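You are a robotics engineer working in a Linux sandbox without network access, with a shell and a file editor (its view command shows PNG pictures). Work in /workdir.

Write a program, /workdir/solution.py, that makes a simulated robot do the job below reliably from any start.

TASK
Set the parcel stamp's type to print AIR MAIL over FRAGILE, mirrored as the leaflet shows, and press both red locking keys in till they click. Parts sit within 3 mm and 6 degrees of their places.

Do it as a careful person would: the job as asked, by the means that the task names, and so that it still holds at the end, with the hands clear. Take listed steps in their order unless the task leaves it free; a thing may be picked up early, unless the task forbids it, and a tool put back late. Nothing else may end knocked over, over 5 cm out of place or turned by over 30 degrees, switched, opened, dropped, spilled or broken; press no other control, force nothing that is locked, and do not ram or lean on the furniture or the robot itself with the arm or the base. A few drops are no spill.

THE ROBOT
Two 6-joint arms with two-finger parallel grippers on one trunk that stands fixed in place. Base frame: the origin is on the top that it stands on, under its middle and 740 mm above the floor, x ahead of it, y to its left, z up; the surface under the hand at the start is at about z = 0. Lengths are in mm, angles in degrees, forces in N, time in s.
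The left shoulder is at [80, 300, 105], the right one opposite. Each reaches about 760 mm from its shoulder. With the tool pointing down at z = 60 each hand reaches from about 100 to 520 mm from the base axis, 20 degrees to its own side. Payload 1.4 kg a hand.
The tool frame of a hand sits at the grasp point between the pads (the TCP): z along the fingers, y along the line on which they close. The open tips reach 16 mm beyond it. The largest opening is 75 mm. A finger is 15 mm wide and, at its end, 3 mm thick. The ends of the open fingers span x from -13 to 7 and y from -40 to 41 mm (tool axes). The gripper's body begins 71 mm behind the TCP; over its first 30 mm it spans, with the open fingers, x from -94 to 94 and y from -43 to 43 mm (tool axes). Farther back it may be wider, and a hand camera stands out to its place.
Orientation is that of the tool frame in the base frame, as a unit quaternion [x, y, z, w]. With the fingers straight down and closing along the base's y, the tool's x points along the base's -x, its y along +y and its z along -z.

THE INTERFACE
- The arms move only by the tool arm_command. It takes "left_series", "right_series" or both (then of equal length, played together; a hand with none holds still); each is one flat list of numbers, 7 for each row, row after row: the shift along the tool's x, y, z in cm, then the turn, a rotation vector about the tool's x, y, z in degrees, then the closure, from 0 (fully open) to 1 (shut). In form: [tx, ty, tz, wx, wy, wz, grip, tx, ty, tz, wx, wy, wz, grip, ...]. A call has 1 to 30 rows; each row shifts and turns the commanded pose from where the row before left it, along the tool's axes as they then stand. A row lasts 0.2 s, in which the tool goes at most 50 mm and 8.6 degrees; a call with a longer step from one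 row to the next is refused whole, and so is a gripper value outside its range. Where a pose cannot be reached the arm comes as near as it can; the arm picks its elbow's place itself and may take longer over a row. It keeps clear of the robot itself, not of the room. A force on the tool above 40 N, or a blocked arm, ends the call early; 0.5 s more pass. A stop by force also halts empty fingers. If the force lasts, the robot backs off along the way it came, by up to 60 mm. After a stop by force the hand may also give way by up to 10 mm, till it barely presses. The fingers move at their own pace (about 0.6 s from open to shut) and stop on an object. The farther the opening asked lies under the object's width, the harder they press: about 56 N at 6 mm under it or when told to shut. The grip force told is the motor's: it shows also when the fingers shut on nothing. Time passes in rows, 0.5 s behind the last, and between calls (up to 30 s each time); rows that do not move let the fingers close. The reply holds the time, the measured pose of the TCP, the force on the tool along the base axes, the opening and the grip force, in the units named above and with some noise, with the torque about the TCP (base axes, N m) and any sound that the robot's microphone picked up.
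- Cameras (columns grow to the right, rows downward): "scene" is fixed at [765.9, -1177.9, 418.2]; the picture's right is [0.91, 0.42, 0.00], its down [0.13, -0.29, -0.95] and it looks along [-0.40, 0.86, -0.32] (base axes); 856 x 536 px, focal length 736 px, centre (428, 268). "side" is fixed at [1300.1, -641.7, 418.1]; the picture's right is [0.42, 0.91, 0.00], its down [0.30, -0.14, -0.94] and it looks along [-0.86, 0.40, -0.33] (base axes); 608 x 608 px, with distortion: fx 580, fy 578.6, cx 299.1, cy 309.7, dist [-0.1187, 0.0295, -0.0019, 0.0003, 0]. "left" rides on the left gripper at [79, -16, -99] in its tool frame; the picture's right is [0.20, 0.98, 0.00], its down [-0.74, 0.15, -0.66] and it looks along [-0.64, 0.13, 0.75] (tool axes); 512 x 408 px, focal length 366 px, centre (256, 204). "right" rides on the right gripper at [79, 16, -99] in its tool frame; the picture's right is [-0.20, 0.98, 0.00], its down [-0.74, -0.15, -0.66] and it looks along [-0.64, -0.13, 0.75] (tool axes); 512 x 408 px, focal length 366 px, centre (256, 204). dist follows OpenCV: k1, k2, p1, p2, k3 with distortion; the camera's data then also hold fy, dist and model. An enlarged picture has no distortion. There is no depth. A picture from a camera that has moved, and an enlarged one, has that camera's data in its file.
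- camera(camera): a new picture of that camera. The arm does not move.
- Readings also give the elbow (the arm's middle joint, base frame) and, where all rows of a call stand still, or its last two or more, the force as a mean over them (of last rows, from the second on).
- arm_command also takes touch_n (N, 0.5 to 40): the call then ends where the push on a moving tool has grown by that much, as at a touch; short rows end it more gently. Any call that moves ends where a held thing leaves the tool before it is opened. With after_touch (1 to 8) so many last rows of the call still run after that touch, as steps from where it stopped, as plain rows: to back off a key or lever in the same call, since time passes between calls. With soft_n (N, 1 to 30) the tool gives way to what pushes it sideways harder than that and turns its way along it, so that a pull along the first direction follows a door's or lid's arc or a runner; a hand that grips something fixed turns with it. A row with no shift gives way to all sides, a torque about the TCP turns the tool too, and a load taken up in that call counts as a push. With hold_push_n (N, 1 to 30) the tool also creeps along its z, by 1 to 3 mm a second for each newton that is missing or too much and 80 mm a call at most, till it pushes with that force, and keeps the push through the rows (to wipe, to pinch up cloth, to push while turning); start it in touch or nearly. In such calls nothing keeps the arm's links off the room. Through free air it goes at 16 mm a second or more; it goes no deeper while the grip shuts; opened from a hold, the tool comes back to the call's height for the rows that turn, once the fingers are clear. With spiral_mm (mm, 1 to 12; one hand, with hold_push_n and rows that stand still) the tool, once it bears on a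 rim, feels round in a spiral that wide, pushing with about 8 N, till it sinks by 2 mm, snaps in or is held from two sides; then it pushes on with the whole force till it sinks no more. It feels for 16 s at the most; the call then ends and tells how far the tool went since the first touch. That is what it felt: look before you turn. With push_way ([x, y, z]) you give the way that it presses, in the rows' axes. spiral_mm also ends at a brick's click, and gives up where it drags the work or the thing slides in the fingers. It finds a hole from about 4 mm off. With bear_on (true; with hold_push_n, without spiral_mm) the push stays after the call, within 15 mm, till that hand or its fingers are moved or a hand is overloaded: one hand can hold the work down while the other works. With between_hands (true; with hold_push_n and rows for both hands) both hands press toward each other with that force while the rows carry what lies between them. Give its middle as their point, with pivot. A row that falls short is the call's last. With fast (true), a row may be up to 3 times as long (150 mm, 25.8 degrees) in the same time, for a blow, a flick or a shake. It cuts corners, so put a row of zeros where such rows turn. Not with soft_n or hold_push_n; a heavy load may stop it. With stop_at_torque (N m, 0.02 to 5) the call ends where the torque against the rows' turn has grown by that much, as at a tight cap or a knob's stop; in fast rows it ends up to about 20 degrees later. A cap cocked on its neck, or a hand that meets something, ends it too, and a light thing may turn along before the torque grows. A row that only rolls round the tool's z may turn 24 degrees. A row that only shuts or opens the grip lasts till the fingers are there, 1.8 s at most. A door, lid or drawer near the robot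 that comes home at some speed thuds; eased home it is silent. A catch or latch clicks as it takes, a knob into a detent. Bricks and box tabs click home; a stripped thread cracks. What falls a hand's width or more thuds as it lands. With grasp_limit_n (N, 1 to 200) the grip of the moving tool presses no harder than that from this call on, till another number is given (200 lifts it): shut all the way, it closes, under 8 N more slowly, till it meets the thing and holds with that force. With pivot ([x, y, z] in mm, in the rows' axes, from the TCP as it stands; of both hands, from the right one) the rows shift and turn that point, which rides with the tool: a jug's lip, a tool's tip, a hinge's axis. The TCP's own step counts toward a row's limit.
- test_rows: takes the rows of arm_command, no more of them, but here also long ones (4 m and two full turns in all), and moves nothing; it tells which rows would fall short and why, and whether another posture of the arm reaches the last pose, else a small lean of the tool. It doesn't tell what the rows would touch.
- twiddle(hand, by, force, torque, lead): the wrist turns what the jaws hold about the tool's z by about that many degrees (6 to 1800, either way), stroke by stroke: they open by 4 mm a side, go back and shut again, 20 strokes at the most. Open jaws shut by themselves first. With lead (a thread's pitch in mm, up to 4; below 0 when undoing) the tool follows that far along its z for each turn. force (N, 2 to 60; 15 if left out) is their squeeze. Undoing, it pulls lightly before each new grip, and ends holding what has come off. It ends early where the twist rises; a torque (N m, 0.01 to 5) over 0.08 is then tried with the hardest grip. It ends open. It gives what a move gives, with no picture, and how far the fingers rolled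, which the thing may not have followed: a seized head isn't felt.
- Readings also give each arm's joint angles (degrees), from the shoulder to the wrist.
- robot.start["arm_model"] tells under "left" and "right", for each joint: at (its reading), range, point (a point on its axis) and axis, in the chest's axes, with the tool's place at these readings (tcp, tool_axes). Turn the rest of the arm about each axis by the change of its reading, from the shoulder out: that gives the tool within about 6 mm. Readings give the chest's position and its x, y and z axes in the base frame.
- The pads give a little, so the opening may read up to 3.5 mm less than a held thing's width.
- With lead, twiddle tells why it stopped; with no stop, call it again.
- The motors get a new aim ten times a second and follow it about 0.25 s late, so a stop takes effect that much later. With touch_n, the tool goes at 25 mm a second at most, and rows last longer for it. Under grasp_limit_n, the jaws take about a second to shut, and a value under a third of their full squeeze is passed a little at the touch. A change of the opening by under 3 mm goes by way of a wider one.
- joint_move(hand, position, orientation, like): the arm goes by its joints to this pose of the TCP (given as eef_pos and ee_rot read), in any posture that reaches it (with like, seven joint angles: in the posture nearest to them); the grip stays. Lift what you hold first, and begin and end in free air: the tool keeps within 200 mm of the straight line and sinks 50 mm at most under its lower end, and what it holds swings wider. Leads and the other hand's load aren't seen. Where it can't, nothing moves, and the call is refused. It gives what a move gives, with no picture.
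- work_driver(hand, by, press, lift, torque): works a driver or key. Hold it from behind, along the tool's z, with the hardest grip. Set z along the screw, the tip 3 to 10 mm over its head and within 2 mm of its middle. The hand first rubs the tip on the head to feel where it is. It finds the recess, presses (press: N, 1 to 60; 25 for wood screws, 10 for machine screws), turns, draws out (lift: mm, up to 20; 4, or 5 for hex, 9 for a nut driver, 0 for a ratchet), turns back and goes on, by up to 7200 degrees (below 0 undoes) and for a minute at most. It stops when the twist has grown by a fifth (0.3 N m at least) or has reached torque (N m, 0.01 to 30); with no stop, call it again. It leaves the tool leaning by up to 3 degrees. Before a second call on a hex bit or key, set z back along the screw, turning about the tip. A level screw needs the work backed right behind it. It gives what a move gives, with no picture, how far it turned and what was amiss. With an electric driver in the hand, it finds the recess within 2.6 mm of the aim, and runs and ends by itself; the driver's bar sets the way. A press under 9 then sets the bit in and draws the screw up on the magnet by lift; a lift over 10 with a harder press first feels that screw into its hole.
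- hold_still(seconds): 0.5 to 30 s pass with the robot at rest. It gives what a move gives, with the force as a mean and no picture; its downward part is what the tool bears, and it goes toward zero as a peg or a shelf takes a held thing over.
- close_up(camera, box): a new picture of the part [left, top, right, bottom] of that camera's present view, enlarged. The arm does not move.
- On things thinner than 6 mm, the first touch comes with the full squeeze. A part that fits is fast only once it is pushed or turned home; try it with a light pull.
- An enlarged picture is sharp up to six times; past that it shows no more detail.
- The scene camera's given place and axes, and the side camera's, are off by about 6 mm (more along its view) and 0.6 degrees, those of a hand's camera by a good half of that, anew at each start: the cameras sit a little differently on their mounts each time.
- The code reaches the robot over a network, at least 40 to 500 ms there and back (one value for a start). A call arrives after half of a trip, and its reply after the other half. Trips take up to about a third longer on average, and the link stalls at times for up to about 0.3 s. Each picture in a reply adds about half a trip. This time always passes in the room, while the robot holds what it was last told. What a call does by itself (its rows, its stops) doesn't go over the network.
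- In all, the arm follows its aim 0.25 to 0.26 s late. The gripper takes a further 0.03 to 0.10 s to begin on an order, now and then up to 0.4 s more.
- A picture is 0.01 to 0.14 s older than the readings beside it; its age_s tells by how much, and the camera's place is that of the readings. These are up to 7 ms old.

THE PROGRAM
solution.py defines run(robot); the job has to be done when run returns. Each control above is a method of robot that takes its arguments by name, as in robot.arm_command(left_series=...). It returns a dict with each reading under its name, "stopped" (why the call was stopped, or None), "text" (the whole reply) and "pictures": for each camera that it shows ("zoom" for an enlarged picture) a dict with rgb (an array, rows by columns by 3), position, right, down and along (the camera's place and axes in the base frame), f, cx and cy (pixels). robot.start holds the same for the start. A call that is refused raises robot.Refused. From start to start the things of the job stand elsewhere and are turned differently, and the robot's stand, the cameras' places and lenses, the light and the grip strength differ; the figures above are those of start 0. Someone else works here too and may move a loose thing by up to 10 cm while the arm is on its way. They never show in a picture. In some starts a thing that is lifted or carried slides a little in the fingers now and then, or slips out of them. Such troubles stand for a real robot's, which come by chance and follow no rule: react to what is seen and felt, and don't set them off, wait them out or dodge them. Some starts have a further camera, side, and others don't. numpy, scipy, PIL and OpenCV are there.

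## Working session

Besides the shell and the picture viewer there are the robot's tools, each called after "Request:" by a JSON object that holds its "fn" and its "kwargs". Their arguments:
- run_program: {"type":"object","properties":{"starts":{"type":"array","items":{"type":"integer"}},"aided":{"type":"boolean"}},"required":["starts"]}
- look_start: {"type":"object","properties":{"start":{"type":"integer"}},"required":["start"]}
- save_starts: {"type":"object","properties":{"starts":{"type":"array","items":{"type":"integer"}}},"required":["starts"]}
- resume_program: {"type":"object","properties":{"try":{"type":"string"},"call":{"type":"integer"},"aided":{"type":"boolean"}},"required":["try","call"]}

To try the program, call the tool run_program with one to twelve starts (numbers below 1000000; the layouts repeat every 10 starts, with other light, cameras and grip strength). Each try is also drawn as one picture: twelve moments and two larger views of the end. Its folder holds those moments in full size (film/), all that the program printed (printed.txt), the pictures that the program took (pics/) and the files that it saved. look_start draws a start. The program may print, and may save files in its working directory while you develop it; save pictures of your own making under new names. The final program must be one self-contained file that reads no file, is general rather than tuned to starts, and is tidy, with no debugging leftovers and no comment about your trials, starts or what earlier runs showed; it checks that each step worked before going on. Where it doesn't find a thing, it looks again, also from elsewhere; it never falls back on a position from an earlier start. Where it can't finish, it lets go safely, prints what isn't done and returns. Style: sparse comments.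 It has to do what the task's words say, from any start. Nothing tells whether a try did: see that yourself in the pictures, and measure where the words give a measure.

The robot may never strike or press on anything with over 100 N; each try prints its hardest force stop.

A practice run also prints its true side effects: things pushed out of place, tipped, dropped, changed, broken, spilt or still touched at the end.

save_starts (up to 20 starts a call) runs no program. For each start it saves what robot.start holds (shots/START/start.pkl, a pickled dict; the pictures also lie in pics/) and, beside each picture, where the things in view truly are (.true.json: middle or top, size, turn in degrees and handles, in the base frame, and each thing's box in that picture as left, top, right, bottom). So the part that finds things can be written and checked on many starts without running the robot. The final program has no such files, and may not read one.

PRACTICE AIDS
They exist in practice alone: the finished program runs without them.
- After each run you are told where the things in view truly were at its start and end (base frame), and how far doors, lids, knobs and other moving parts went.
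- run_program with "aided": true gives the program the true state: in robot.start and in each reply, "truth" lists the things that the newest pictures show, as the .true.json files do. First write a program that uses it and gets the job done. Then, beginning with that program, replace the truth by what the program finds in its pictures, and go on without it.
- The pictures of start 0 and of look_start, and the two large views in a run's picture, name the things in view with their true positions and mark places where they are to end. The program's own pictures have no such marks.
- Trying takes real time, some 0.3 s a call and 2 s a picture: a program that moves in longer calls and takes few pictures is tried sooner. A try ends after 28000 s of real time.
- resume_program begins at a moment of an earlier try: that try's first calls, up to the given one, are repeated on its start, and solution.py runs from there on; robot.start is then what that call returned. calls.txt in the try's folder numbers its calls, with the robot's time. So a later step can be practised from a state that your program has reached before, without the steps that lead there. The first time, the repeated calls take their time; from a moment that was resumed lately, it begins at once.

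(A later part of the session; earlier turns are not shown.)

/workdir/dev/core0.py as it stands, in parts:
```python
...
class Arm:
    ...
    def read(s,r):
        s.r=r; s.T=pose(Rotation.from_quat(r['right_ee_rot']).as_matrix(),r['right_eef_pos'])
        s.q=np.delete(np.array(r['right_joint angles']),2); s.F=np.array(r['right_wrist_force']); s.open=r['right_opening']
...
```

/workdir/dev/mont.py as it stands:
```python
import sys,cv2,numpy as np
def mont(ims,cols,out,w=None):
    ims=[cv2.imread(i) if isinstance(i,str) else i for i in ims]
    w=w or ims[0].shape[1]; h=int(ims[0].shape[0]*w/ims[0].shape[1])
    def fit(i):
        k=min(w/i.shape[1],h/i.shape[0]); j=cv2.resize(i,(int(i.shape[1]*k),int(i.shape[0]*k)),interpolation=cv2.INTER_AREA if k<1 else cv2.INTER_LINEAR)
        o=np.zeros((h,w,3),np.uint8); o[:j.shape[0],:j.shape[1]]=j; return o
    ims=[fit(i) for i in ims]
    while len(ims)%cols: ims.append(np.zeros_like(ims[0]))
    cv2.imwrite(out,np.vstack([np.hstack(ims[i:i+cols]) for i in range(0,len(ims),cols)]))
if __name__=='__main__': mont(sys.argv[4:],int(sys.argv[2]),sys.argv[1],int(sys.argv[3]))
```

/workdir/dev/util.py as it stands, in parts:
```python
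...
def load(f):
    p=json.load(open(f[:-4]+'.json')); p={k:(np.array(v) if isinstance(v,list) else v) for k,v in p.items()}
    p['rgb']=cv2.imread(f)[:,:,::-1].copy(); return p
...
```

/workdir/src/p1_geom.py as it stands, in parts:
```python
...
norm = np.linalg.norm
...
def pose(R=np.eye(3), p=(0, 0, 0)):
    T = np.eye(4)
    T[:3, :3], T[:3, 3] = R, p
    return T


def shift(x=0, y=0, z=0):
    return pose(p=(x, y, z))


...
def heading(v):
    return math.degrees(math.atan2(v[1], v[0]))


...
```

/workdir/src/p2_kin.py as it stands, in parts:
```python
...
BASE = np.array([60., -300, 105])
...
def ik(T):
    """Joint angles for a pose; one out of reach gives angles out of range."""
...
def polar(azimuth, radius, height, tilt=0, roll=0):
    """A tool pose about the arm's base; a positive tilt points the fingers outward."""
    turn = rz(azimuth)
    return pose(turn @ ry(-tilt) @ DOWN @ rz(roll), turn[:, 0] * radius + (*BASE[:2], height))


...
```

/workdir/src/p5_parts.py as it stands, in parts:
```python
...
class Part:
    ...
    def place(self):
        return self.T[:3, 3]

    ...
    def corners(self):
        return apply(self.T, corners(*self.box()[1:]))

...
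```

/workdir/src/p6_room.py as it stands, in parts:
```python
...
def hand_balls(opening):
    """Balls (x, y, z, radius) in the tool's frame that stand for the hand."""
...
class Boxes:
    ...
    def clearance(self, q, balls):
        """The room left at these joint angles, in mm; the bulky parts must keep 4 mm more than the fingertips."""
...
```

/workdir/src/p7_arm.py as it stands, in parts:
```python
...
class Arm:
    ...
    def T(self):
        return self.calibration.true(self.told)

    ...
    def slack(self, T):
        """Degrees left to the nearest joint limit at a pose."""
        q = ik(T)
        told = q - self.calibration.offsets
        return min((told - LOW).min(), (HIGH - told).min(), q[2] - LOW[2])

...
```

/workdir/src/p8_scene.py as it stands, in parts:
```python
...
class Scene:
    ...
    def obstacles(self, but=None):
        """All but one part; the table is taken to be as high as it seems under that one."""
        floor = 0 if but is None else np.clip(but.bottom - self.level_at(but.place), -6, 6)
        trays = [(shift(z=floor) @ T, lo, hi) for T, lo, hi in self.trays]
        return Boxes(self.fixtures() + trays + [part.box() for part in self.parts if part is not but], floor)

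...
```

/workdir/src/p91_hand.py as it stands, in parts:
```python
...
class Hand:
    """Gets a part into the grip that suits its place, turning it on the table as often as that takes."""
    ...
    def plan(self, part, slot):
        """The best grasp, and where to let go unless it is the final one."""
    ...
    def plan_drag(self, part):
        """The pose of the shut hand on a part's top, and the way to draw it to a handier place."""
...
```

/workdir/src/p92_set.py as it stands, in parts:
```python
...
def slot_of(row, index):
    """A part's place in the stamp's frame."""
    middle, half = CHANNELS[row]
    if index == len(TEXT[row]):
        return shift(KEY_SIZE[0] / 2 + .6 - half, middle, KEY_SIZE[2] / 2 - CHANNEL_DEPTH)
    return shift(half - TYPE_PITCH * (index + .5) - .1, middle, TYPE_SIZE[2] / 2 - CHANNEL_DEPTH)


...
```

```bash
cd /workdir; cat src/p91*.py src/p92*.py
```

```text
# ---------------------------------------------------------------- picking up and putting down

TIP = np.array([1.5, 0, 16])  # the middle of the fingertips' end
UP = np.array([0., 0, 1])
HOVER = 45
FLIPS = ((50, -33), (42, -33), (48, -25), (36, -33))  # pitch on the camera's side, and on the other


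def level(v):
    return np.r_[v[:2], 0] / norm(v[:2])


def squared(R):
    """The nearest turn that leaves one axis upright."""
    axis = abs(R[2]).argmax()
    up = R[:, axis] * np.sign(R[2, axis])
    lean = np.cross(up, UP)
    return rot(lean / max(norm(lean), 1e-9) * math.degrees(math.asin(norm(lean)))) @ R


class Grasp:
    """The hand on a resting part. A positive pitch lowers the camera; `release` is the pitch for letting go."""

    def __init__(self, part, closing, pitch, forward=0., rise=0., release=None, final=False):
        self.part, self.pitch, self.final = part, pitch, final
        self.release = pitch if release is None else release
        self.closing = level(closing)
        R = np.column_stack([np.cross(self.closing, -UP), self.closing, -UP])
        tip = part.place + forward * R[:, 0] + rise * UP
        R = R @ ry(-pitch)
        self.T = pose(R, tip - R @ TIP)
        self.way = (UP - R[:, 2]) / norm(UP - R[:, 2])
        self.width = part.size[abs(self.closing @ part.T[:3, :3]).argmax()]

    def above(self, distance=HOVER):
        return shift(*self.way * distance) @ self.T

    def hold(self):
        """The part's pose in the tool's frame."""
        return inv(self.T) @ self.part.T


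def setting_grasps(part):
    """Grasps that leave the part's foot free for the channel, and its side free for its neighbour."""
    for T in part.frames():
        for pitch in (20, 12, 28, 4, 36) if T[2, 2] > .9 else ():
            s, c = math.sin(math.radians(pitch)), math.cos(math.radians(pitch))
            heel = 5.5 * c + 11 * (1 - s) * math.tan(math.radians(43.3 - pitch))
            yield Grasp(part.at(T), T[:3, 1], pitch, max(0, heel - part.size[0] / 2), 10.5 + 5.5 * s - part.size[2] / 2,
                        final=True)


def turning_grasps(part):
    """Grasps from which the part can be tipped so that its face comes nearer to the top."""
    for T in part.frames():
        if T[2, 2] > .5:
            return
    for T in part.frames():
        faces = [T[:3, 2]] if T[2, 2] > -.5 else [side * T[:3, axis] for axis in (0, 1) for side in (-1, 1)]
        for face, (low, high) in itertools.product(faces, FLIPS):
            yield Grasp(part, np.cross(-UP, face), low, release=high)
            yield Grasp(part, np.cross(UP, face), high, release=low)


def carrying_grasps(part):
    for axis, side in itertools.product(range(3), (-1, 1)):
        if abs(part.T[2, axis]) < .5:
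            for pitch in (10, 25, -5, -20, 38, 46, 52, 56):
                for forward, rise in ((0, 1), (4, 3), (-4, 2), (6, 6))[:4 if pitch > 30 else 3]:
                    yield Grasp(part, side * part.T[:3, axis], pitch, forward, rise, min(pitch, max(pitch - 15, 25)))


class Hand:
    """Gets a part into the grip that suits its place, turning it on the table as often as that takes."""

    def __init__(self, scene):
        self.scene, self.arm = scene, scene.arm
        self.table = [(0, 0), BASE[:2], scene.stamp[:2, 3]]
        self.give = []

    def ease(self, poses, boxes, opening):
        """From 0 to 2, by the room and the joints' play left in these poses; 0 if one of them cannot be taken."""
        slack = min(self.arm.slack(T) for T in poses)
        if slack < 1:
            return 0
        balls = hand_balls(opening)
        room = min(boxes.clearance(ik(T), balls) for T in poses)
        return 0 if room < 1 else min(slack, 15) / 15 + min(room, 5) / 5

    def rate(self, grasp, boxes, slot):
        grasp.ease = 0
        for play in (16, 10, 5):
            ease = self.ease([grasp.T, grasp.above(15), grasp.above()], boxes, grasp.width + play) * (.7 + .3 * play / 16)
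            if ease > grasp.ease:
                grasp.ease, grasp.opening = ease, grasp.width + play
            if not ease and self.arm.slack(grasp.T) < 1 or ease > 1.6:
                break
        if grasp.ease and grasp.final:
            T = slot @ inv(grasp.hold())
            grasp.ease = min(grasp.ease, .6 + (self.ease([T, shift(z=35) @ T], boxes, 26) or -.6))
        return grasp.ease

    def useful_grasps(self, part):
        return list(turning_grasps(part)) or (list(setting_grasps(part)) if part.kind else [])

    def plan(self, part, slot):
        """The best grasp, and where to let go unless it is the final one."""
        boxes, here = self.scene.obstacles(part), ik(self.arm.goal)

        def merit(grasp):
            usual = 20 if grasp.final else grasp.release
            tipped = 0 if grasp.final or abs(grasp.pitch - grasp.release) < 45 else abs(grasp.pitch - grasp.release) / 80
            return grasp.ease + tipped - abs(grasp.pitch - usual) / 80 * grasp.final - abs(ik(grasp.T) - here).max() / 400

        for grasps in (self.useful_grasps(part), carrying_grasps(part)):
            for grasp in sorted((g for g in grasps if self.rate(g, boxes, slot)), key=merit, reverse=True)[:6]:
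                grasp.rest = None if grasp.final else self.resting_place(grasp, boxes, slot)
                if grasp.final or grasp.rest is not None:
                    return grasp
        return None

    @staticmethod
    def awkwardness(spots, boxes):
        room, radius = boxes.distance(spots * (1, 1, 0) + (0, 0, 5)), norm(spots[:, :2] - BASE[:2], axis=1)
        return (70 - room).clip(0) / 25 + ((radius - 320) / 120) ** 2

    def free_spots(self, boxes, near):
        """Places of bare table, the handiest first."""
        scene = self.scene
        self.table += [part.place[:2] for part in scene.parts if part.kind]
        hull = cv2.convexHull(np.array(self.table, np.float32))
        self.table = list(hull[:, 0])
        spots = scene.spots[~scene.unseen & (norm(scene.spots - BASE, axis=1) < 540)]
        spots = np.array([spot for spot in spots if cv2.pointPolygonTest(hull, tuple(spot[:2]), True) > 10] + [near])
        spots = spots[boxes.distance(spots * (1, 1, 0) + (0, 0, 5)) > 32]
        chosen = []
        for spot in spots[np.argsort(norm(spots - near, axis=1) / 250 + self.awkwardness(spots, boxes))]:
            if all(norm(spot - other) > 55 for other in chosen):
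                chosen.append(spot)
        return chosen[:14]

    def resting_place(self, grasp, boxes, slot):
        """The tool's pose for putting a part down so that the next grasp is an easy one."""
        hold, best = grasp.hold(), (0, None)
        tipped = grasp.T[:3, :3] @ ry(grasp.pitch - grasp.release)
        for spot in self.free_spots(boxes, grasp.part.place):
            for turn in range(0, 360, 15):
                T = self.over_table(pose(rz(turn) @ tipped, spot - rz(turn) @ tipped @ hold[:3, 3]), grasp.part.at(hold))
                ease = self.ease([T, shift(z=HOVER) @ T], boxes, grasp.width + 12)
                if ease <= best[0]:
                    continue
                after = grasp.part.at(pose(squared((T @ hold)[:3, :3]), (T @ hold)[:3, 3]))
                after.T[2, 3] -= after.bottom
                if after.kind is None and after.T[2, 2] > -.5:
                    after.kind = BLANK
                ease = min(ease, max(self.rate(g, boxes, slot) for g in self.useful_grasps(after)[::2]))
                best = max(best, (ease - abs(wrap(turn)) / 2000, T), key=lambda b: b[0])
            if best[0] > 1.6:
                break
        return best[1]

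    @staticmethod
    def over_table(T, held):
        """The pose at which a held part just touches the table."""
        return shift(z=-apply(T @ held.T, corners(-held.size / 2, held.size / 2))[:, 2].min()) @ T

    def follow(self, grasp, part):
        """The same grasp on a part that has been measured anew."""
        frame = min(part.frames(), key=lambda T: gap(T, grasp.part.T)[1])
        if gap(frame, grasp.part.T)[1] > 15 or part.kind != grasp.part.kind:
            raise Setback("the part does not lie as it seemed")
        turn = wrap(heading(frame[:3, :3] @ grasp.part.T[:3, :3].T @ grasp.closing) - heading(grasp.closing))
        move = pose(rz(turn), frame[:3, 3]) @ shift(*-grasp.part.place)
        grasp.T, grasp.part, grasp.closing = move @ grasp.T, part.at(frame), rz(turn) @ grasp.closing

    def approach(self, part, slot):
        """Hovers over a part till the plan for it holds in a close look."""
        scene, looked = self.scene, False
        for _ in range(5):
            grasp = self.plan(part, slot)
            if grasp is None:
                return None
            grasp.part = grasp.part.at(grasp.part.T)
            distance, angle = gap(self.arm.goal, grasp.above())
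            if looked and distance < 14 and angle < 12:
                return grasp
            scene.travel(grasp.above(), grasp.opening)
            self.arm.steady()
            if not scene.reread(part):
                scene.lose(part)
                scene.observe(self.arm.look())
                raise Setback("the part is not where it was")
            for other in scene.parts:
                if other is not part and norm(other.place - part.place) < 50:
                    scene.reread(other)
            scene.observe(self.arm.look())
            looked = True
        raise Setback("no grasp holds")

    def take(self, grasp, part):
        arm, scene = self.arm, self.scene
        arm.set_jaws(grasp.opening)
        stopped = arm.line(grasp.above(30), 20) or arm.line(grasp.above(9), 12)
        arm.steady()
        try:
            if stopped or not scene.reread(part):
                raise Setback(stopped or "the part is not between the fingers")
            self.follow(grasp, part)
        except Setback:
            arm.line(grasp.above())
            raise
        arm.settle(grasp.T, .8)
        hold = inv(arm.T) @ grasp.part.T
        arm.jaws(0)
        across = abs(hold[1, :3]).argmax()
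        lean = np.cross(hold[:3, across] * np.sign(hold[1, across]), (0, 1, 0))
        part.T = pose(rot(np.degrees(lean)) @ hold[:3, :3], hold[:3, 3] * (1, 0, 1))
        if not -3.5 < arm.opening - grasp.width < 2.5:
            part.T = grasp.part.T
            arm.jaws(grasp.opening)
            arm.line(grasp.above())
            raise Setback("the fingers missed the part")
        scene.parts.remove(part)
        scene.held = part
        arm.line(grasp.above(), 20)
        self.check_hold()

    def feel_hold(self):
        if self.arm.opening < 8:
            self.scene.held = None
            self.scene.unseen[:] = True
            raise Setback("the part slipped out")

    def check_hold(self, view=None):
        """Measures how the held part sits."""
        arm, part = self.arm, self.scene.held
        self.feel_hold()
        view = view or arm.zoom(apply(arm.T, part.place), 52)
        T, quality = fit_held(view, self.scene.white, part)
        if quality > 1:
            part.T = T
        return quality

    def put_down(self, T):
        arm, scene = self.arm, self.scene
        scene.travel(shift(z=25) @ T)
        self.check_hold()
        part = scene.held
        T = self.over_table(T, part)
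        arm.line(shift(z=-1) @ T, 10)
        self.let_go(arm.opening + 12)
        part.T = pose(squared(part.T[:3, :3]), part.place)
        part.T[2, 3] -= part.bottom
        scene.parts.append(part)

    def let_go(self, opening):
        arm, part = self.arm, self.scene.held
        part.T, self.scene.held = arm.T @ part.T, None
        arm.jaws(opening)
        way = UP - arm.goal[:3, 2]
        arm.line(shift(*way / norm(way) * HOVER) @ arm.goal, 20)

    def plan_drag(self, part):
        """The pose of the shut hand on a part's top, and the way to draw it to a handier place."""
        boxes, top, best = self.scene.obstacles(part), part.corners()[:, 2].max(), (math.inf, None, None)
        tips, foot = corners((-4, -3, 16), (7, 3, 16)), part.corners() * (1, 1, 0) + (0, 0, part.bottom + 12)
        ways = [rz(turn)[:, 0] * length for turn in range(0, 360, 15) for length in (35, 70)]
        ways = [way for way in ways if boxes.distance(np.vstack([foot + t * way for t in (.2, .4, .6, .8, 1)])).min() > 1.5]
        for way in sorted(ways, key=lambda way: self.awkwardness((part.place + way)[None], boxes)[0])[:6]:
            for tilt, roll in itertools.product((0, 20, 35, 50, 58, 64, 69), (90, -90, 0)):
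                R = polar(heading(part.place - BASE), 0, 0, tilt, roll)[:3, :3]
                heights = tips @ R[2]
                touch = tips[heights < heights.min() + .5].mean(0)
                T = pose(R, (*(part.place - 3 * level(way))[:2], top) - R @ touch)
                if self.ease([shift(z=-4) @ T, shift(*way - 4 * UP) @ T, shift(z=30) @ T], boxes, 0) > 1:
                    return T, way
        raise Setback("the part is out of reach")

    def drag(self, part):
        scene, arm = self.scene, self.arm
        for height in (30, 10):
            T, way = self.plan_drag(part)
            scene.travel(shift(z=height) @ T, 30)
            arm.steady()
            if not scene.reread(part):
                scene.lose(part)
                raise Setback("the part is not where it was")
        T, way = self.plan_drag(part)
        arm.set_jaws(0)
        arm.settle(shift(z=6) @ T, 1.2)
        arm.line(shift(z=-12) @ arm.goal, 4)
        arm.line(shift(*way) @ arm.goal, 5)
        arm.line(shift(z=35) @ arm.goal, 10)
        part.T = shift(*way) @ part.T

    def fetch(self, part, slot):
        """One pick: True if the part is now held as it is to be set."""
        grasp = self.approach(part, slot)
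        if grasp is None:
            raise Setback("no grasp")
        self.take(grasp, part)
        if not grasp.final:
            self.put_down(grasp.rest)
        return grasp.final


# ---------------------------------------------------------------- setting the type

TEXT = ([*"AIR", BLANK, *"MAIL"], [*"FRAGILE"])  # each row from the end at the stamp's +x, then its key
TYPE_PITCH = 16.22
GIVE = .1  # mm that the arm bends, unread, for each newton


def slot_of(row, index):
    """A part's place in the stamp's frame."""
    middle, half = CHANNELS[row]
    if index == len(TEXT[row]):
        return shift(KEY_SIZE[0] / 2 + .6 - half, middle, KEY_SIZE[2] / 2 - CHANNEL_DEPTH)
    return shift(half - TYPE_PITCH * (index + .5) - .1, middle, TYPE_SIZE[2] / 2 - CHANNEL_DEPTH)


class Setter:
    """Sets a held part in its channel. Places are in the stamp's frame, as the last close look showed it."""

    def __init__(self, hand):
        self.hand, self.scene, self.arm = hand, hand.scene, hand.arm
        self.stamp = self.scene.stamp

    def held_at(self):
        return inv(self.stamp) @ self.arm.T @ self.scene.held.T

    def tool_for(self, T):
        return self.stamp @ T @ inv(self.scene.held.T)

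    def measure(self, slot):
        """A close look at the stamp around a slot."""
        scene = self.scene
        view = self.arm.zoom(apply(scene.stamp, (slot[0, 3] - 12, slot[1, 3] / 3, 0)), 115)
        bare = copy.copy(view)
        for part in scene.set_parts() + scene.parts + ([scene.held.at(view.hand @ scene.held.T)] if scene.held else []):
            bare.hide(part.corners(), 2 * view.scale(scene.stamp[:3, 3]))
        fit = fit_rails(bare, scene.stamp)
        if fit.quality() < .5:
            raise Setback("the stamp is not where it was")
        self.stamp = fit.T
        scene.stamp = pose(rz(heading(fit.T[:, 0])), fit.T[:3, 3])
        self.quality = fit.quality()
        return view

    def standing(self, view, part):
        """Where a picture shows a part that stands in a channel, and how well that explains it."""
        colour, lettered, found = part_colours(view, self.scene.white)[part.kind == KEY], part.kind in STROKES, []
        for x in (0, -3, 3):
            fit = fit_cuboid(view, colour, self.stamp @ shift(x) @ part.T, part.size, lettered,
                             (4, .6, .1, .3, .5, .6), self.stamp[:3, :3])
            found.append((fit.quality(), inv(self.stamp) @ fit.T))
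        quality, T = max(found, key=lambda f: f[0])
        return T, quality

    def press(self, T, clear):
        """Lowers the part onto a place from `clear` mm above it; gives the height at which it bears."""
        arm = self.arm
        above = self.tool_for(shift(z=clear) @ T)
        arm.line(shift(z=above[2, 3] - arm.T[2, 3]) @ arm.goal, 6)
        arm.settle(above, .6, 4)
        self.hand.feel_hold()
        arm.nudge(self.tool_for(shift(z=-3) @ T), mm=3)
        self.hand.feel_hold()
        return self.held_at()[2, 3] + GIVE * max(0, arm.force[2])

    def seat(self, T, offsets, rail=None):
        """Tries a place and others close by till the part goes down between the rails."""
        heights = {}
        clear = CHANNEL_DEPTH + 4
        for offset in offsets:
            heights[offset] = self.press(shift(*offset) @ T, clear)
            best = min(heights, key=heights.get)
            if heights[best] < max(T[2, 3] + 3.5, max(*heights.values(), rail or 0) - 4):
                if best == offset or self.press(shift(*best) @ T, clear) < heights[best] + 2:
                    return
        raise Setback("the part does not go into the channel")

    def hover(self, T, slot):
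        hand, scene = self.hand, self.scene
        self.stamp = scene.stamp
        scene.travel(self.tool_for(shift(z=CHANNEL_DEPTH + 22) @ T))
        hand.feel_hold()
        self.arm.line(self.tool_for(shift(z=CHANNEL_DEPTH + 7) @ T), 8)
        hand.feel_hold()
        hand.check_hold(self.measure(slot))

    def slide(self, x):
        """Eases the seated part along the channel."""
        for _ in range(4):
            at = self.held_at()
            if abs(x - at[0, 3]) < .5:
                break
            self.arm.line(shift(*self.stamp[:3, 0] * np.clip(x - at[0, 3], -7, 7)) @ self.arm.goal, 3)

    def unload(self):
        lag = self.arm.T[2, 3] - self.arm.goal[2, 3]
        self.arm.line(shift(z=max(0, lag - 1)) @ self.arm.goal, 3)

    def set_block(self, row):
        scene, index = self.scene, len(self.scene.rows[row])
        slot, part = slot_of(row, index), scene.held
        self.hover(shift(-5) @ slot, slot)
        self.seat(shift(-5) @ slot, [(0, y) for y in (0, -1.8, 1.8, -3.5, 3.5)])
        self.unload()
        self.slide(slot[0, 3])
        if index == len(TEXT[row]) - 1:
            T, quality = self.standing(self.measure(slot), part.at(slot))
            if quality > .6:
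                self.slide(self.held_at()[0, 3] + slot[0, 3] - T[0, 3])
        self.release(row, slot)

    def release(self, row, slot):
        scene, part = self.scene, self.scene.held
        self.arm.jaws(26)
        scene.held, part.T = None, slot
        scene.rows[row].append(part)
        self.arm.line(shift(z=30) @ self.arm.goal, 12)
        T, quality = self.standing(self.measure(slot), part)
        part.T = T
        return T[:3, 3] - slot[:3, 3], quality

    def set_key(self, row):
        arm, scene = self.arm, self.scene
        slot, key = slot_of(row, len(TEXT[row])), scene.held
        beside = shift(-5) @ slot
        self.hover(beside, slot)
        rail = self.press(shift(z=CHANNEL_DEPTH - 2) @ beside, 6)
        sight = apply(inv(arm.T), arm.imagine(arm.T).eye) - key.place
        error = np.clip(rail - slot[2, 3] - CHANNEL_DEPTH, -5, 5)
        key.T = shift(*-sight * error / (arm.T[2, :3] @ sight)) @ key.T
        heard = len(arm.sounds)
        self.seat(slot, [(x, y) for x in (0, 1, 2) for y in (0, -1.8, 1.8)], rail - error)
        for _ in range(4):
            if len(arm.sounds) > heard or arm.line(shift(z=-3) @ arm.goal, 3):
                break
        self.unload()
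        self.release(row, slot)
        return len(arm.sounds) > heard
```

```bash
cd /workdir/dev; cat build.py dbg.py watch.py e15.py e14.py pics.py lib.py
```

```text
import sys,glob,base64
args=sys.argv[1:]; ck=[a for a in args if a.endswith('.z')]
parts=sorted(glob.glob('/workdir/src/p[0-9]*.py'))+['/workdir/dev/'+a for a in args if a not in ck]
s=''.join(open(p).read() for p in parts)
if ck: s+='\nSTATE="%s"\n'%base64.b64encode(open(ck[0],'rb').read()).decode()
compile(s,'solution.py','exec'); open('/workdir/solution.py','w').write(s)


import pickle,time
class Dbg:
    LOG=[]; tag=None; t0=0; truth={}
def note(*a):
    print(f'[{len(Dbg.LOG)} c{Dbg.calls} {time.process_time()-Dbg.t0:.0f}s]',*[np.round(x,2) if isinstance(x,(np.ndarray,float,np.floating)) else x for x in a])
class Spy:
    def __init__(s,robot): s.r=robot; s.start=robot.start; s.Refused=robot.Refused; Dbg.calls=0; Dbg.t0=time.process_time()
    def __getattr__(s,k):
        f=getattr(s.r,k)
        def g(**kw):
            Dbg.calls+=1; r=f(**kw)
            if r.get('truth'): Dbg.truth=r['truth']
            return r
        return g
_look=Arm.look
def _lk(s,box=None):
    v=_look(s,box); Dbg.LOG.append(dict(T=v.T,told=v.told,open=v.opening,tag=Dbg.tag,hand=v.hand,call=Dbg.calls)); return v
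Arm.look=_lk
def pdesc(p):
    up=abs(p.T[2,:3]).argmax()
    return f"{p.kind}@{p.place.round().astype(int).tolist()} {'xyz'[up]}{'+' if p.T[2,up]>0 else '-'} yaw{heading(p.T[:,0 if up else 1]):.0f}"
def dump(sc,name='log.pkl'):
    arm=sc.arm
    pickle.dump(dict(log=Dbg.LOG,white=sc.white,stamp=sc.stamp,leaflet=sc.leaflet,x=arm.calibration.x,mount=arm.calibration.mount,trays=sc.trays,green=sc.green,unseen=sc.unseen,parts=[(p.kind,p.T,p.bare) for p in sc.parts]),open(name,'wb'))
import io,base64,zlib
class _P(pickle.Pickler):
    def persistent_id(s,o):
        if isinstance(o,Spy): return 'robot'
        if isinstance(o,type) and globals().get(o.__name__) is o and o.__module__==Spy.__module__: return o.__name__
        if isinstance(o,np.ndarray) and o.ndim==3 and o.shape[:2]==(408,512): return 'none'
def checkpoint(obj):
    f=io.BytesIO(); _P(f,4).dump((obj,Dbg.calls)); open(f'ck_{Dbg.calls:04d}.z','wb').write(zlib.compress(f.getvalue()))
def restore(robot):
    class U(pickle.Unpickler):
        def persistent_load(s,n): return robot if n=='robot' else None if n=='none' else globals()[n]
    obj,Dbg.calls=U(io.BytesIO(zlib.decompress(base64.b64decode(STATE)))).load(); return obj
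STATE=None
def watch(cls,name,fmt=None):
    f=getattr(cls,name)
    def g(s,*a,**k):
        try: r=f(s,*a,**k)
        except Setback as e: note('!',name,e); raise
        note(name,*(fmt(s,r,*a,**k) if fmt else [r])); return r
    setattr(cls,name,g)
watch(Scene,'reread',lambda s,r,p:(r,pdesc(p),round(p.bottom,1)))
watch(Hand,'plan',lambda s,g,p,*a:(p.kind,g and f'final={g.final} p{g.pitch}>{g.release} o{g.opening:.0f} e{g.ease:.1f}'))
watch(Hand,'check_hold',lambda s,q,*a:(q,s.arm.opening,s.scene.held.place.round(1),np.degrees(np.arcsin((s.arm.T@s.scene.held.T)[2,:3].clip(-1,1))).round()))
watch(Setter,'press',lambda s,h,T,c:(T[:2,3].round(1),'h',h,s.held_at()[:2,3].round(1),'F',s.arm.force[2]))
watch(Setter,'measure',lambda s,v,*a:(s.quality,s.stamp[:3,3].round(1),heading(s.stamp[:,0])))
watch(Setter,'slide',lambda s,r,x:(x,s.held_at()[:3,3].round(1)))
watch(Setter,'standing',lambda s,r,v,p:(p.kind,(r[0][:3,3]-p.place).round(1),rotvec(r[0]).round(),r[1]))
watch(Setter,'set_key',lambda s,r,*a:(r,s.arm.sounds))
def run(robot):
    robot=Spy(robot); h=restore(robot); sc=getattr(h,'scene',h); arm=sc.arm; Dbg.LOG=[]; sc.rows=[[],[]]; h=Hand(sc)
    arm.open_view.screen=None; arm.calibration.mount=shift(y=.8)@arm.calibration.mount
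    _line=Arm.line
    def ln(s,T,*a,**k):
        r=_line(s,T,*a,**k); note('   line',r,apply(arm.T,TIP).round(1),apply(arm.goal,TIP).round(1),arm.force.round()); return r
    Arm.line=ln
    try:
        for p in sorted(sc.parts,key=lambda p:-norm(p.place-BASE))[:2]:
            note(pdesc(p)); T,way=h.plan_drag(p); note(ik(T).round(),way)
            h.drag(p); note(pdesc(p)); arm.steady(); arm.look(); sc.reread(p)
    finally: dump(sc)
def run(robot):
    robot=Spy(robot); h=restore(robot); sc=h.scene; arm=h.arm; Dbg.LOG=[]; st=Setter(h)
    def log(r=None):
        extra={k:v for k,v in arm.reply.items() if not k.startswith(('left','right','chest','text','pic','clock','stopped'))}
        note(r,st.held_at()[:3,3].round(1),(inv(st.stamp)@arm.goal@sc.held.T)[2,3],arm.force.round(),extra,arm.sounds)
    def look(): arm.zoom(apply(st.stamp,(-55,-7,0)),100)
    try:
        slot=slot_of(1,7); st.hover(shift(4)@slot,slot)
        arm.settle(st.tool_for(shift(4,0,11)@slot),.6,4); log(); look()
        for k in range(6):
            log(arm.line(shift(z=-2)@arm.goal,2))
            if arm.force[2]>10: break
        look()
        st.unload(); log(); st.slide(slot[0,3]); log(); look()
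        for k in range(12):
            r=arm.line(shift(z=-2)@arm.goal,2); log(r)
            if arm.sounds or r or arm.force[2]>32: break
        print(arm.reply['text'][:300]); look()
        st.unload(); log(); note(st.release(1,slot))
    finally: dump(sc)
import sys,glob,cv2
from mont import mont
run=sys.argv[1]; F=[f for f in sorted(glob.glob(f'/workdir/runs/{run}*/pics/*.png')) if '/000_' not in f]
idx=[]
for a in sys.argv[2].split(','):
    idx+=list(range(int(a.split(':')[0]),int(a.split(':')[1])+1)) if ':' in a else [int(a)]
ims=[]
for i in idx:
    im=cv2.imread(F[i-1 if i>0 else i]); cv2.putText(im,str(i),(4,22),0,.8,(0,0,255),2); ims.append(im)
cols=int(sys.argv[3]) if len(sys.argv)>3 else 3
mont(ims,cols,'/workdir/v/a.png',int(sys.argv[4]) if len(sys.argv)>4 else None)
import glob,pickle,json,sys,time,os
for _f in sorted(glob.glob('/workdir/src/p[0-9]*.py')): exec(compile(open(_f).read(),_f,'exec'))
from util import load,dataset
from mont import mont
np.set_printoptions(precision=2,suppress=True,linewidth=170)
def rgb(v): return np.clip(np.exp(v.log)-10,0,255).astype(np.uint8)
def show(v,T,S,col=(0,255,0),im=None,k=1):
    im=cv2.resize(rgb(v),None,fx=k,fy=k,interpolation=cv2.INTER_CUBIC) if im is None else im
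    for a,b,*_ in S:
        P=apply(T,[a,b])
        if ((P-v.eye)@v.T[:3,2]).min()<10: continue
        p,q=(v.project(P)+.5)*k-.5
        if max(abs(p).max(),abs(q).max())<1e4: cv2.line(im,tuple((p*16).astype(int)),tuple((q*16).astype(int)),col,1,cv2.LINE_AA,4)
    return im
def box_lines(sz):
    h=np.array(sz)/2; S=[]
    for i in range(3):
        for u in (-1,1):
            for v in (-1,1): S.append([np.roll([-1,u,v],i)*h,np.roll([1,u,v],i)*h])
    return np.array(S)
def out(ims,cols,w=None,name='a'): mont([np.ascontiguousarray(i[:,:,::-1]) for i in ims],cols,f'/workdir/v/{name}.png',w)
def mask_hand(v,cal,grow=4):
    T=v.T@inv(cal.mount)
    for h in finger_hulls(v.opening)+[corners((-94,-43,-84),(7,43,-64))]: v.hide(apply(T,h),grow)
def loadrun(run):
    L=pickle.load(open(run+'/log.pkl','rb')); F=[f for f in sorted(glob.glob(run+'/pics/*.png')) if '/000_' not in f]
    assert len(F)==len(L['log']),(len(F),len(L['log']))
    for e,f in zip(L['log'],F): e['file']=f
    return L
def mkview(e,T=None):
    v=View(load(e['file']),e['open']); v.T=e['T'] if T is None else T; v.hand=v.T@inv(e['T'])@e['hand']
    for hull in finger_hulls(v.opening)+[corners((-94,-43,-84),(7,43,-64))]: v.hide(apply(v.hand,hull),3*v.f/366)
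    return v
```

View /workdir/start0/pics/000_scene.png

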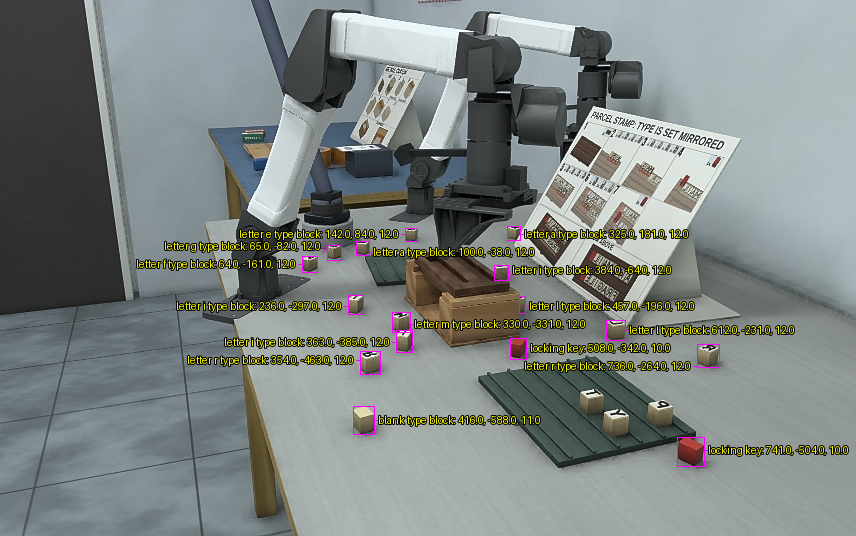

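```bash
cd /workdir/dev; cat t_plan.py t_far.py t_tmp.py | head -120; cat ../runs/020_start0/printed.txt | head -40
```

```text
from lib import *
L=pickle.load(open('../runs/014_start5/log.pkl','rb'))
class R: start=pickle.load(open('/workdir/shots/5/start.pkl','rb'))
arm=Arm(R); arm.calibration.adopt(L['x']); sc=Scene(arm); sc.stamp=L['stamp']; sc.leaflet=L['leaflet']; sc.trays=L['trays'][1:]; sc.unseen[:]=False
sc.parts=[Part(k,T) for k,T,b in L['parts'] if T[0,3]>0]
h=Hand(sc); slot=sc.stamp@shift(0,20,2.5)
for p in sc.parts:
    if p.kind in('T','Y','P'): continue
    t0=time.time(); g=h.plan(p,slot)
    print(p.kind,p.place.round(),g and (g.final,g.pitch,g.release,g.opening,round(g.ease,2),ik(g.T).round(),g.rest is not None and (g.rest[:3,3].round(),ik(g.rest).round())),f'{time.time()-t0:.1f}s')
from lib import *
boxes=Boxes(robot_boxes())
def tool(place,closing,pitch,skew,lean,forward,rise):
    R=np.column_stack([np.cross(closing,-UP),closing,-UP]); R=rz(skew)@R@rx(lean); tip=place+forward*level(R[:,0])+rise*UP
    R=R@ry(-pitch); return pose(R,tip-R@TIP)
def ok(T):
    q=ik(T); return min((q-LOW).min(),(HIGH-q).min())>1
for limit in (0,20,28,35):
  res=[]
  for mis in (-45,-30,-15,0,15,30):
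    best=(0,)
    for side in (0,90,-90):
      closing=rz(mis+90+side)[:,0]
      for skew,lean,pitch,rise in itertools.product((0,-10,10,-20,20,-28,28,-35,35),(0,-12,12,-20,20,-28,28,-35,35),range(50,72,2),(2,5,7)):
        if math.degrees(math.acos(math.cos(math.radians(skew))*math.cos(math.radians(lean))))>limit+.1: continue
        if rise+10*math.sin(math.radians(abs(lean)))>9: continue
        r=max(best[0]+2,600)
        T=tool(np.array([60+r,-300,10.5]),closing,pitch,skew,lean,3,rise)
        if not ok(T) or boxes.clearance(ik(T),hand_balls(34))<1: continue
        while ok(shift(2)@T): T=shift(2)@T; r+=2
        best=(r,skew,lean,pitch,rise)
    res.append((mis,best))
  print(limit,res)
from lib import *
ims=[]
def pic(e,v,T,size,let):
    k=600/(52*v.scale(T[:3,3]))
    raw=load(e['file'])['rgb']; im=cv2.resize(np.clip((raw/190.)**.6*255,0,255).astype(np.uint8),None,fx=k,fy=k,interpolation=cv2.INTER_CUBIC)
    P=apply(T,dots(cuboid_edges(size,let)(apply(inv(T),v.eye)),2)[0])
    for u in (v.project(P)+.5)*k-.5: cv2.circle(im,tuple(u.round().astype(int)),1,(0,255,0),-1)
    c=((v.project(T[:3,3])+.5)*k).astype(int); ims.append(im[max(0,c[1]-190):c[1]+190,c[0]-190:c[0]+190])
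g=Grasp(Part(KEY,shift(0,0,10)),np.array([0,1.,0]),12,0,1.6)
for run,kind,todo in (('015','A',((77,[97,-37,15]),(79,[97,-36,14]),(80,None),(82,[123,12,12]),(84,[124,12,13]),(85,None),(87,None),(88,None))),('018','A',((1,None),)),('018',KEY,((3,[513,-349,10]),(5,[513,-349,10]),(7,[513,-349,10]),(8,None),(9,None)))):
  L=loadrun(f'../runs/{run}_start0')
  for i,s in todo:
    e=L["log"][i-1]; v=mkview(e); v.hand=v.hand@shift(y=-.8); t0=time.time()
    if s: p=read_part(v,L['white'],np.array(s,float),3,kind==KEY); T=p.T; q=p.score
    else:
        hold=pose(g.hold()[:3,:3],(-2,0,15)) if kind==KEY else pose(rot([170.6,-.1,-57.1]),[1,0,22]) if i==80 else pose(rot([0.64,-168,0.43]),[0,0,13])
        T,q=fit_held(v,L['white'],Part(kind,hold)); T=v.hand@T
    print(run,i,T[:3,3],(inv(v.hand)@T)[:3,3],rotvec(inv(v.hand)@T),round(q,2),round(time.time()-t0,2)); pic(e,v,T,size_of(kind),kind!=KEY)
out(ims,5,300)
[1 c204 2s] measure 0.84 [ 385.8 -254.7   76.9] -46.44
[1 c204 2s] check_hold 1.78 19.0 [-1.8 -0.2 18. ] [-1. -0. 88.]
[1 c206 2s] None [-52.7 -20.1  13.2] 11.22 [ 2.  1. -0.] {} []
[2 c208 2s] None [-52.3 -19.5  11.7] 9.22 [ 1. -0.  1.] {} []
[2 c209 2s] None [-52.6 -19.7   9.5] 7.22 [2. 1. 2.] {} []
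[2 c210 2s] None [-52.5 -20.2   7.9] 5.22 [1. 0. 2.] {} []
[2 c211 2s] None [-52.2 -19.6   6.9] 3.22 [-0.  0.  1.] {} []
[2 c212 2s] None [-53.1 -20.3   4.2] 1.22 [ 0. -1.  2.] {} []
[2 c213 2s] None [-53.5 -21.    1.4] -0.78 [-0.  0.  2.] {} []
[3 c215 2s] None [-53.9 -20.8   1.6] 0.41 [1. 1. 1.] {} []
[3 c219 2s] slide -56.8 [-56.  -20.3   1.8]
[3 c219 2s] None [-56.  -20.3   1.8] 0.41 [ 4. -1.  2.] {} []
[4 c221 2s] None [-56.  -20.3   1.5] -1.59 [ 5. -0.  4.] {} []
[4 c222 2s] None [-56.  -20.3   1. ] -3.59 [ 3. -2. 10.] {} []
[4 c223 2s] None [-56.2 -20.4   0.2] -5.59 [ 0. -2. 15.] {} []
[4 c224 2s] None [-56.2 -20.4  -0.1] -7.59 [ 1. -3. 18.] {} []
[4 c225 2s] None [-56.3 -20.6  -0.5] -9.59 [ 1. -2. 22.] {} []
[4 c226 2s] None [-56.6 -21.3  -2.2] -11.59 [-0. -3. 24.] {} []
[4 c227 2s] None [-57.1 -22.2  -4.2] -13.59 [-1. -3. 26.] {} []
[4 c228 2s] None [-57.4 -22.2  -5.2] -15.59 [ 0. -3. 30.] {} []
[4 c229 2s] None [-57.4 -22.3  -5.5] -17.59 [ 1. -2. 34.] {} []
clock: 450.5
left_eef_pos: [64.8, 470.0, 149.7]
left_ee_rot: [-0.694, 0.719, -0.03, -0.033]
left_wrist_force: [0.1, 0.3, -1.1]
left_wrist_torque: [-0.01, 0.01, 0.0]
left_opening: 75.1
left_grasp_force: 0.0
left_joint angles: [-88.3, -7.9, 0.0, 107.4, 85.6, 90.1, -0.2]
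left_elbow: [58.9, 283.6, 366.9
[5 c231 2s] None [-56.1 -20.3   0.2] -6.61 [-3. -3. 15.] {} []
[6 c234 3s] measure 0.83 [ 385.7 -254.    76.8] -46.44
[6 c234 3s] standing key [0.3 0.3 0. ] [-0. -0.  0.] 0.68
[6 c234 3s] (array([0.28593807, 0.27350318, 0.0073019 ]), np.float64(0.680834250016646))
```

```bash
cd /workdir/dev; cat > ck.py <<'E'
from lib import *
import zlib,io
class FakeRobot:
    class Refused(Exception): pass
def loadck(path):
    class U(pickle.Unpickler):
        def persistent_load(s,n): return FakeRobot if n=='robot' else None if n=='none' else globals()[n]
    obj,calls=U(io.BytesIO(zlib.decompress(open(path,'rb').read()))).load(); return obj
def pdesc(p):
    up=abs(p.T[2,:3]).argmax()
    return f"{p.kind}@{p.place.round().astype(int).tolist()} {'xyz'[up]}{'+' if p.T[2,up]>0 else '-'} yaw{heading(p.T[:,0 if up else 1]):.0f}"
E
cat > t_drag.py <<'E'
from ck import *
h=loadck('../runs/015_start0/ck_0122.z'); sc=getattr(h,'scene',h); sc.rows=[[],[]]; h=Hand(sc)
for p in sorted(sc.parts,key=lambda p:-norm(p.place-BASE))[:4]:
    print(pdesc(p),norm((p.place-BASE)[:2]),p.bottom)
    try: T,way=h.plan_drag(p); print(ik(T),way)
    except Setback as e: print(e)
    print('  grasp',h.plan(p,sc.stamp@slot_of(0,0)))
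print(sc.trays)
E
OMP_NUM_THREADS=1 python3 t_drag.py
```

```text
key@[740, -509, 19] z+ yaw64 711.3645348719249 8.659432716733505
the part is out of reach
  grasp None
R@[734, -272, 16] z+ yaw-30 675.0830265001387 4.8488823603218165
[-2.34 56.27 60.28 13.54 86.37 86.95] [-67.61 -18.12   0.  ]
  grasp None
P@[704, -464, 22] z+ yaw-47 664.2210966033991 11.056295433551815
[ -9.36  52.88  65.26  11.96  93.76 -86.84] [-67.61  18.12   0.  ]
  grasp <lib.Grasp object at 0x7fe3ec1bfed0>
Y@[667, -505, 26] z+ yaw-46 640.34516058346 15.857900282657251
[-23.79  46.63  75.68   7.81  86.08  86.7 ] [-67.61  18.12   0.  ]
  grasp <lib.Grasp object at 0x7fe3ec1740f0>
[(array([[  0.81,  -0.58,   0.  , 223.62],
       [  0.58,   0.81,   0.  , -84.27],
       [  0.  ,   0.  ,   1.  ,   0.  ],
       [  0.  ,   0.  ,   0.  ,   1.  ]]), (np.float64(-96.765625), np.float64(-80.02595520019531), 0), (np.float64(96.765625), np.float64(80.02595520019531), 8)), (array([[   0.71,   -0.71,    0.  ,  618.  ],
       [   0.71,    0.71,    0.  , -448.  ],
       [   0.  ,    0.  ,    1.  ,    0.  ],
       [   0.  ,    0.  ,    0.  ,    1.  ]]), (np.float64(-88.85281372070312), np.float64(-105.8233642578125), 0), (np.float64(88.85281372070312), np.float64(105.8233642578125), 8))]
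```

```bash
cd /workdir/dev; cat > t_drag.py <<'E'
from ck import *
h=loadck('../runs/015_start0/ck_0122.z'); sc=getattr(h,'scene',h); sc.rows=[[],[]]; h=Hand(sc)
p=sorted(sc.parts,key=lambda p:-norm(p.place-BASE))[0]
print(sc.arm.calibration.offsets)
for z in (19,10):
  p.T[2,3]=z
  boxes=sc.obstacles(p); top=p.corners()[:,2].max(); tips=corners((-4, -3, 16), (7, 3, 16))
  for tilt, roll in itertools.product((50, 54,58,61, 64, 69), (90, -90, 60,-60,0)):
    R = polar(heading(p.place - BASE), 0, 0, tilt, roll)[:3, :3]
    heights = tips @ R[2]; touch = tips[heights < heights.min() + .5].mean(0)
    T = pose(R, (*(p.place)[:2], top) - R @ touch)
    print(z,tilt,roll,ik(T).round(),round(sc.arm.slack(T),1),round(boxes.clearance(ik(shift(z=-4)@T),hand_balls(0)),1))
E
OMP_NUM_THREADS=1 python3 t_drag.py; python3 - <<'E'
import pickle,numpy as np
L=pickle.load(open('/workdir/dev/layouts.pkl','rb'))
print(type(L)); 
for k in (L if isinstance(L,dict) else range(len(L))):
    print(k,str(L[k])[:600]); break
E
```

```text
[ 0.   -0.61  0.31  0.33  1.3   0.59]
19 50 90 [-22.  69.  35.  26.  87.  87.] 5.0 3.8
19 50 -90 [-13.  69.  35.  26.  93. -87.] 5.0 6.6
19 50 60 [-21.  78.  14.  38.  87.  57.] -16.6 4.9
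19 50 -60 [-13.  78.  14.  38.  93. -57.] -16.6 11.7
19 50 0 [-17.  76.  14.  40.  90.  -0.] -16.6 2.1
19 54 90 [-22.  64.  48.  14.  86.  87.] 17.4 -1.3
19 54 -90 [-12.  64.  48.  14.  94. -87.] 17.4 3.7
19 54 60 [-21.  71.  29.  25.  87.  58.] -1.1 3.4
19 54 -60 [-13.  71.  29.  25.  93. -58.] -1.1 11.4
19 54 0 [-17.  77.  14.  35.  90.  -0.] -16.6 -4.3
19 58 90 [-22.  62.  56.   4.  86.  88.] 25.7 -5.3
19 58 -90 [-12.  62.  56.   4.  94. -88.] 25.7 -0.2
19 58 60 [-21.  65.  45.  12.  86.  58.] 14.3 -1.6
19 58 -60 [-13.  65.  45.  12.  94. -58.] 14.3 8.3
19 58 0 [-17.  71.  29.  22.  90.  -0.] -1.1 -12.5
19 61 90 [-22.  61.  61.  -3.  86.  88.] 30.5 -6.6
19 61 -90 [-12.  61.  61.  -3.  94. -88.] 29.7 -2.2
19 61 60 [-21.  63.  52.   4.  86.  58.] 21.5 -5.4
19 61 -60 [-13.  63.  52.   4.  94. -58.] 21.5 3.7
19 61 0 [-17.  65.  42.  12.  90.  -0.] 11.7 -20.3
19 64 90 [-22.  60.  65.  -9.  86.  88.] 30.7 -8.1
19 64 -90 [-12.  60.  65.  -9.  94. -88.] 29.5 -4.1
19 64 60 [-21.  61.  58.  -3.  86.  58.] 27.3 -8.5
19 64 -60 [-13.  61.  58.  -3.  94. -58.] 27.3 -3.4
19 64 0 [-17.  63.  50.   3.  90.   0.] 19.9 -26.0
19 69 90 [-22.  60.  70. -19.  86.  88.] 30.3 -10.8
19 69 -90 [-12.  60.  70. -19.  94. -88.] 29.1 -7.2
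19 69 60 [-21.  60.  65. -14.  86.  58.] 34.6 -8.9
19 69 -60 [-13.  60.  65. -14.  94. -58.] 34.6 -15.2
19 69 0 [-17.  60.  60.  -9.  90.  -0.] 29.8 -32.7
10 50 90 [-22.  69.  37.  24.  87.  87.] 6.8 -4.7
10 50 -90 [-13.  69.  37.  24.  93. -87.] 6.8 -1.6
10 50 60 [-21.  79.  14.  37.  87.  57.] -16.6 -3.2
10 50 -60 [-13.  79.  14.  37.  93. -57.] -16.6 4.2
10 50 0 [-17.  77.  14.  39.  90.  -0.] -16.6 0.2
10 54 90 [-22.  65.  49.  12.  86.  87.] 18.4 -8.1
10 54 -90 [-12.  65.  49.  12.  94. -87.] 18.4 -4.8
10 54 60 [-21.  71.  32.  23.  87.  58.] 1.4 -4.9
10 54 -60 [-13.  71.  32.  23.  93. -58.] 1.4 3.1
10 54 0 [-17.  78.  14.  34.  90.  -0.] -16.6 -6.6
10 58 90 [-22.  63.  57.   3.  86.  88.] 26.3 -9.8
10 58 -90 [-12.  63.  57.   3.  94. -88.] 26.3 -6.6
10 58 60 [-21.  66.  46.  11.  86.  58.] 15.5 -9.9
10 58 -60 [-13.  66.  46.  11.  94. -58.] 15.5 0.3
10 58 0 [-17.  71.  32.  20.  90.  -0.] 1.5 -15.3
10 61 90 [-22.  62.  61.  -4.  86.  88.] 30.9 -10.3
10 61 -90 [-12.  62.  61.  -4.  94. -88.] 29.7 -6.9
10 61 60 [-21.  63.  53.   3.  86.  58.] 22.4 -11.3
10 61 -60 [-13.  63.  53.   3.  94. -58.] 22.4 -0.5
10 61 0 [-17.  66.  43.  10.  90.  -0.] 13.1 -23.0
10 64 90 [-22.  61.  65. -10.  86.  88.] 30.7 -11.6
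10 64 -90 [-12.  61.  65. -10.  94. -88.] 29.5 -7.2
10 64 60 [-21.  62.  58.  -4.  86.  58.] 27.9 -10.2
10 64 -60 [-13.  62.  58.  -4.  94. -58.] 27.9 -6.2
10 64 0 [-17.  63.  51.   2.  90.   0.] 20.9 -23.2
10 69 90 [-22.  61.  70. -20.  86.  88.] 30.3 -10.4
10 69 -90 [-12.  61.  70. -20.  94. -88.] 29.1 -7.2
10 69 60 [-21.  61.  65. -15.  86.  58.] 34.9 -10.5
10 69 -60 [-13.  61.  65. -15.  94. -58.] 34.9 -18.0
10 69 0 [-17.  60.  61. -10.  90.  -0.] 30.4 -35.5
<class 'dict'>
0 [{'name': 'letter a type block', 'centre': [100.0, -38.0, 12.0], 'size': [16.0, 20.0, 23.0], 'yaw': -82.0, 'tilt': 0, 'foot_top_z': [0.0, 23.0]}, {'name': 'letter a type block', 'centre': [325.0, 181.0, 12.0], 'size': [16.0, 20.0, 23.0], 'yaw': 74.0, 'tilt': 0, 'foot_top_z': [0.0, 23.0]}, {'name': 'letter a type block', 'centre': [253.0, -107.0, 21.0], 'size': [16.0, 20.0, 23.0], 'yaw': -69.0, 'tilt': 11, 'foot_top_z': [8.0, 35.0]}, {'name': 'letter i type block', 'centre': [236.0, -297.0, 12.0], 'size': [16.0, 20.0, 23.0], 'yaw': 5.0, 'tilt': 0, 'foot_top_z': [0.0, 23.0]}, {'name': 'letter i 
```

```bash
cd /workdir/dev; python3 - <<'E'
import pickle,numpy as np
L=pickle.load(open('/workdir/dev/layouts.pkl','rb'))
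for k in L:
    s=[]
    for t in L[k]:
        c=t['centre']; r=np.hypot(c[0]-60,c[1]+300); n=t['name'].replace('letter ','').replace(' type block','')
        if 'block' in t['name'] or 'key' in t['name']:
            if t.get('tilt',0)>3 or r>630 or r<150: s.append(f"{n}:r{r:.0f},az{np.degrees(np.arctan2(c[1]+300,c[0]-60)):.0f},z{c[2]:.0f},t{t.get('tilt')}")
    print(k,len(L[k]),s)
print([t['name'] for t in L[0]])
E
ls ../shots | head -30; ls ../runs/011_start17/pics | wc -l
```

```text
0 17 ['a:r273,az45,z21,t11', 'r:r677,az3,z12,t0', 'f:r139,az88,z12,t0', 'locking key:r711,az-17,z10,t0']
1 16 ['a:r139,az-20,z12,t0', 'l:r660,az3,z12,t0']
2 16 ['r:r737,az-17,z12,t0']
3 17 ['r:r654,az-23,z12,t0']
4 16 ['i:r145,az35,z12,t0', 'i:r98,az59,z12,t0', 'blank:r726,az4,z11,t0', 'locking key:r700,az-6,z10,t0']
5 16 ['blank:r687,az-1,z11,t0', 'm:r474,az-20,z8,t90', 'l:r656,az-26,z8,t90', 'g:r218,az41,z10,t90']
6 16 ['a:r121,az55,z12,t0', 'i:r345,az72,z8,t90', 'r:r523,az-8,z21,t8', 'l:r638,az5,z12,t0']
7 16 ['e:r186,az94,z10,t90', 'locking key:r641,az-29,z10,t90']
8 16 ['f:r400,az81,z10,t90']
9 16 ['i:r139,az55,z12,t0']
['letter a type block', 'letter a type block', 'letter a type block', 'letter i type block', 'letter i type block', 'letter i type block', 'letter r type block', 'letter r type block', 'blank type block', 'letter m type block', 'letter l type block', 'letter l type block', 'letter f type block', 'letter g type block', 'letter e type block', 'locking key', 'locking key']
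0
1
10
11
12
13
14
15
16
17
18
19
2
3
4
5
6
7
8
9
64
```

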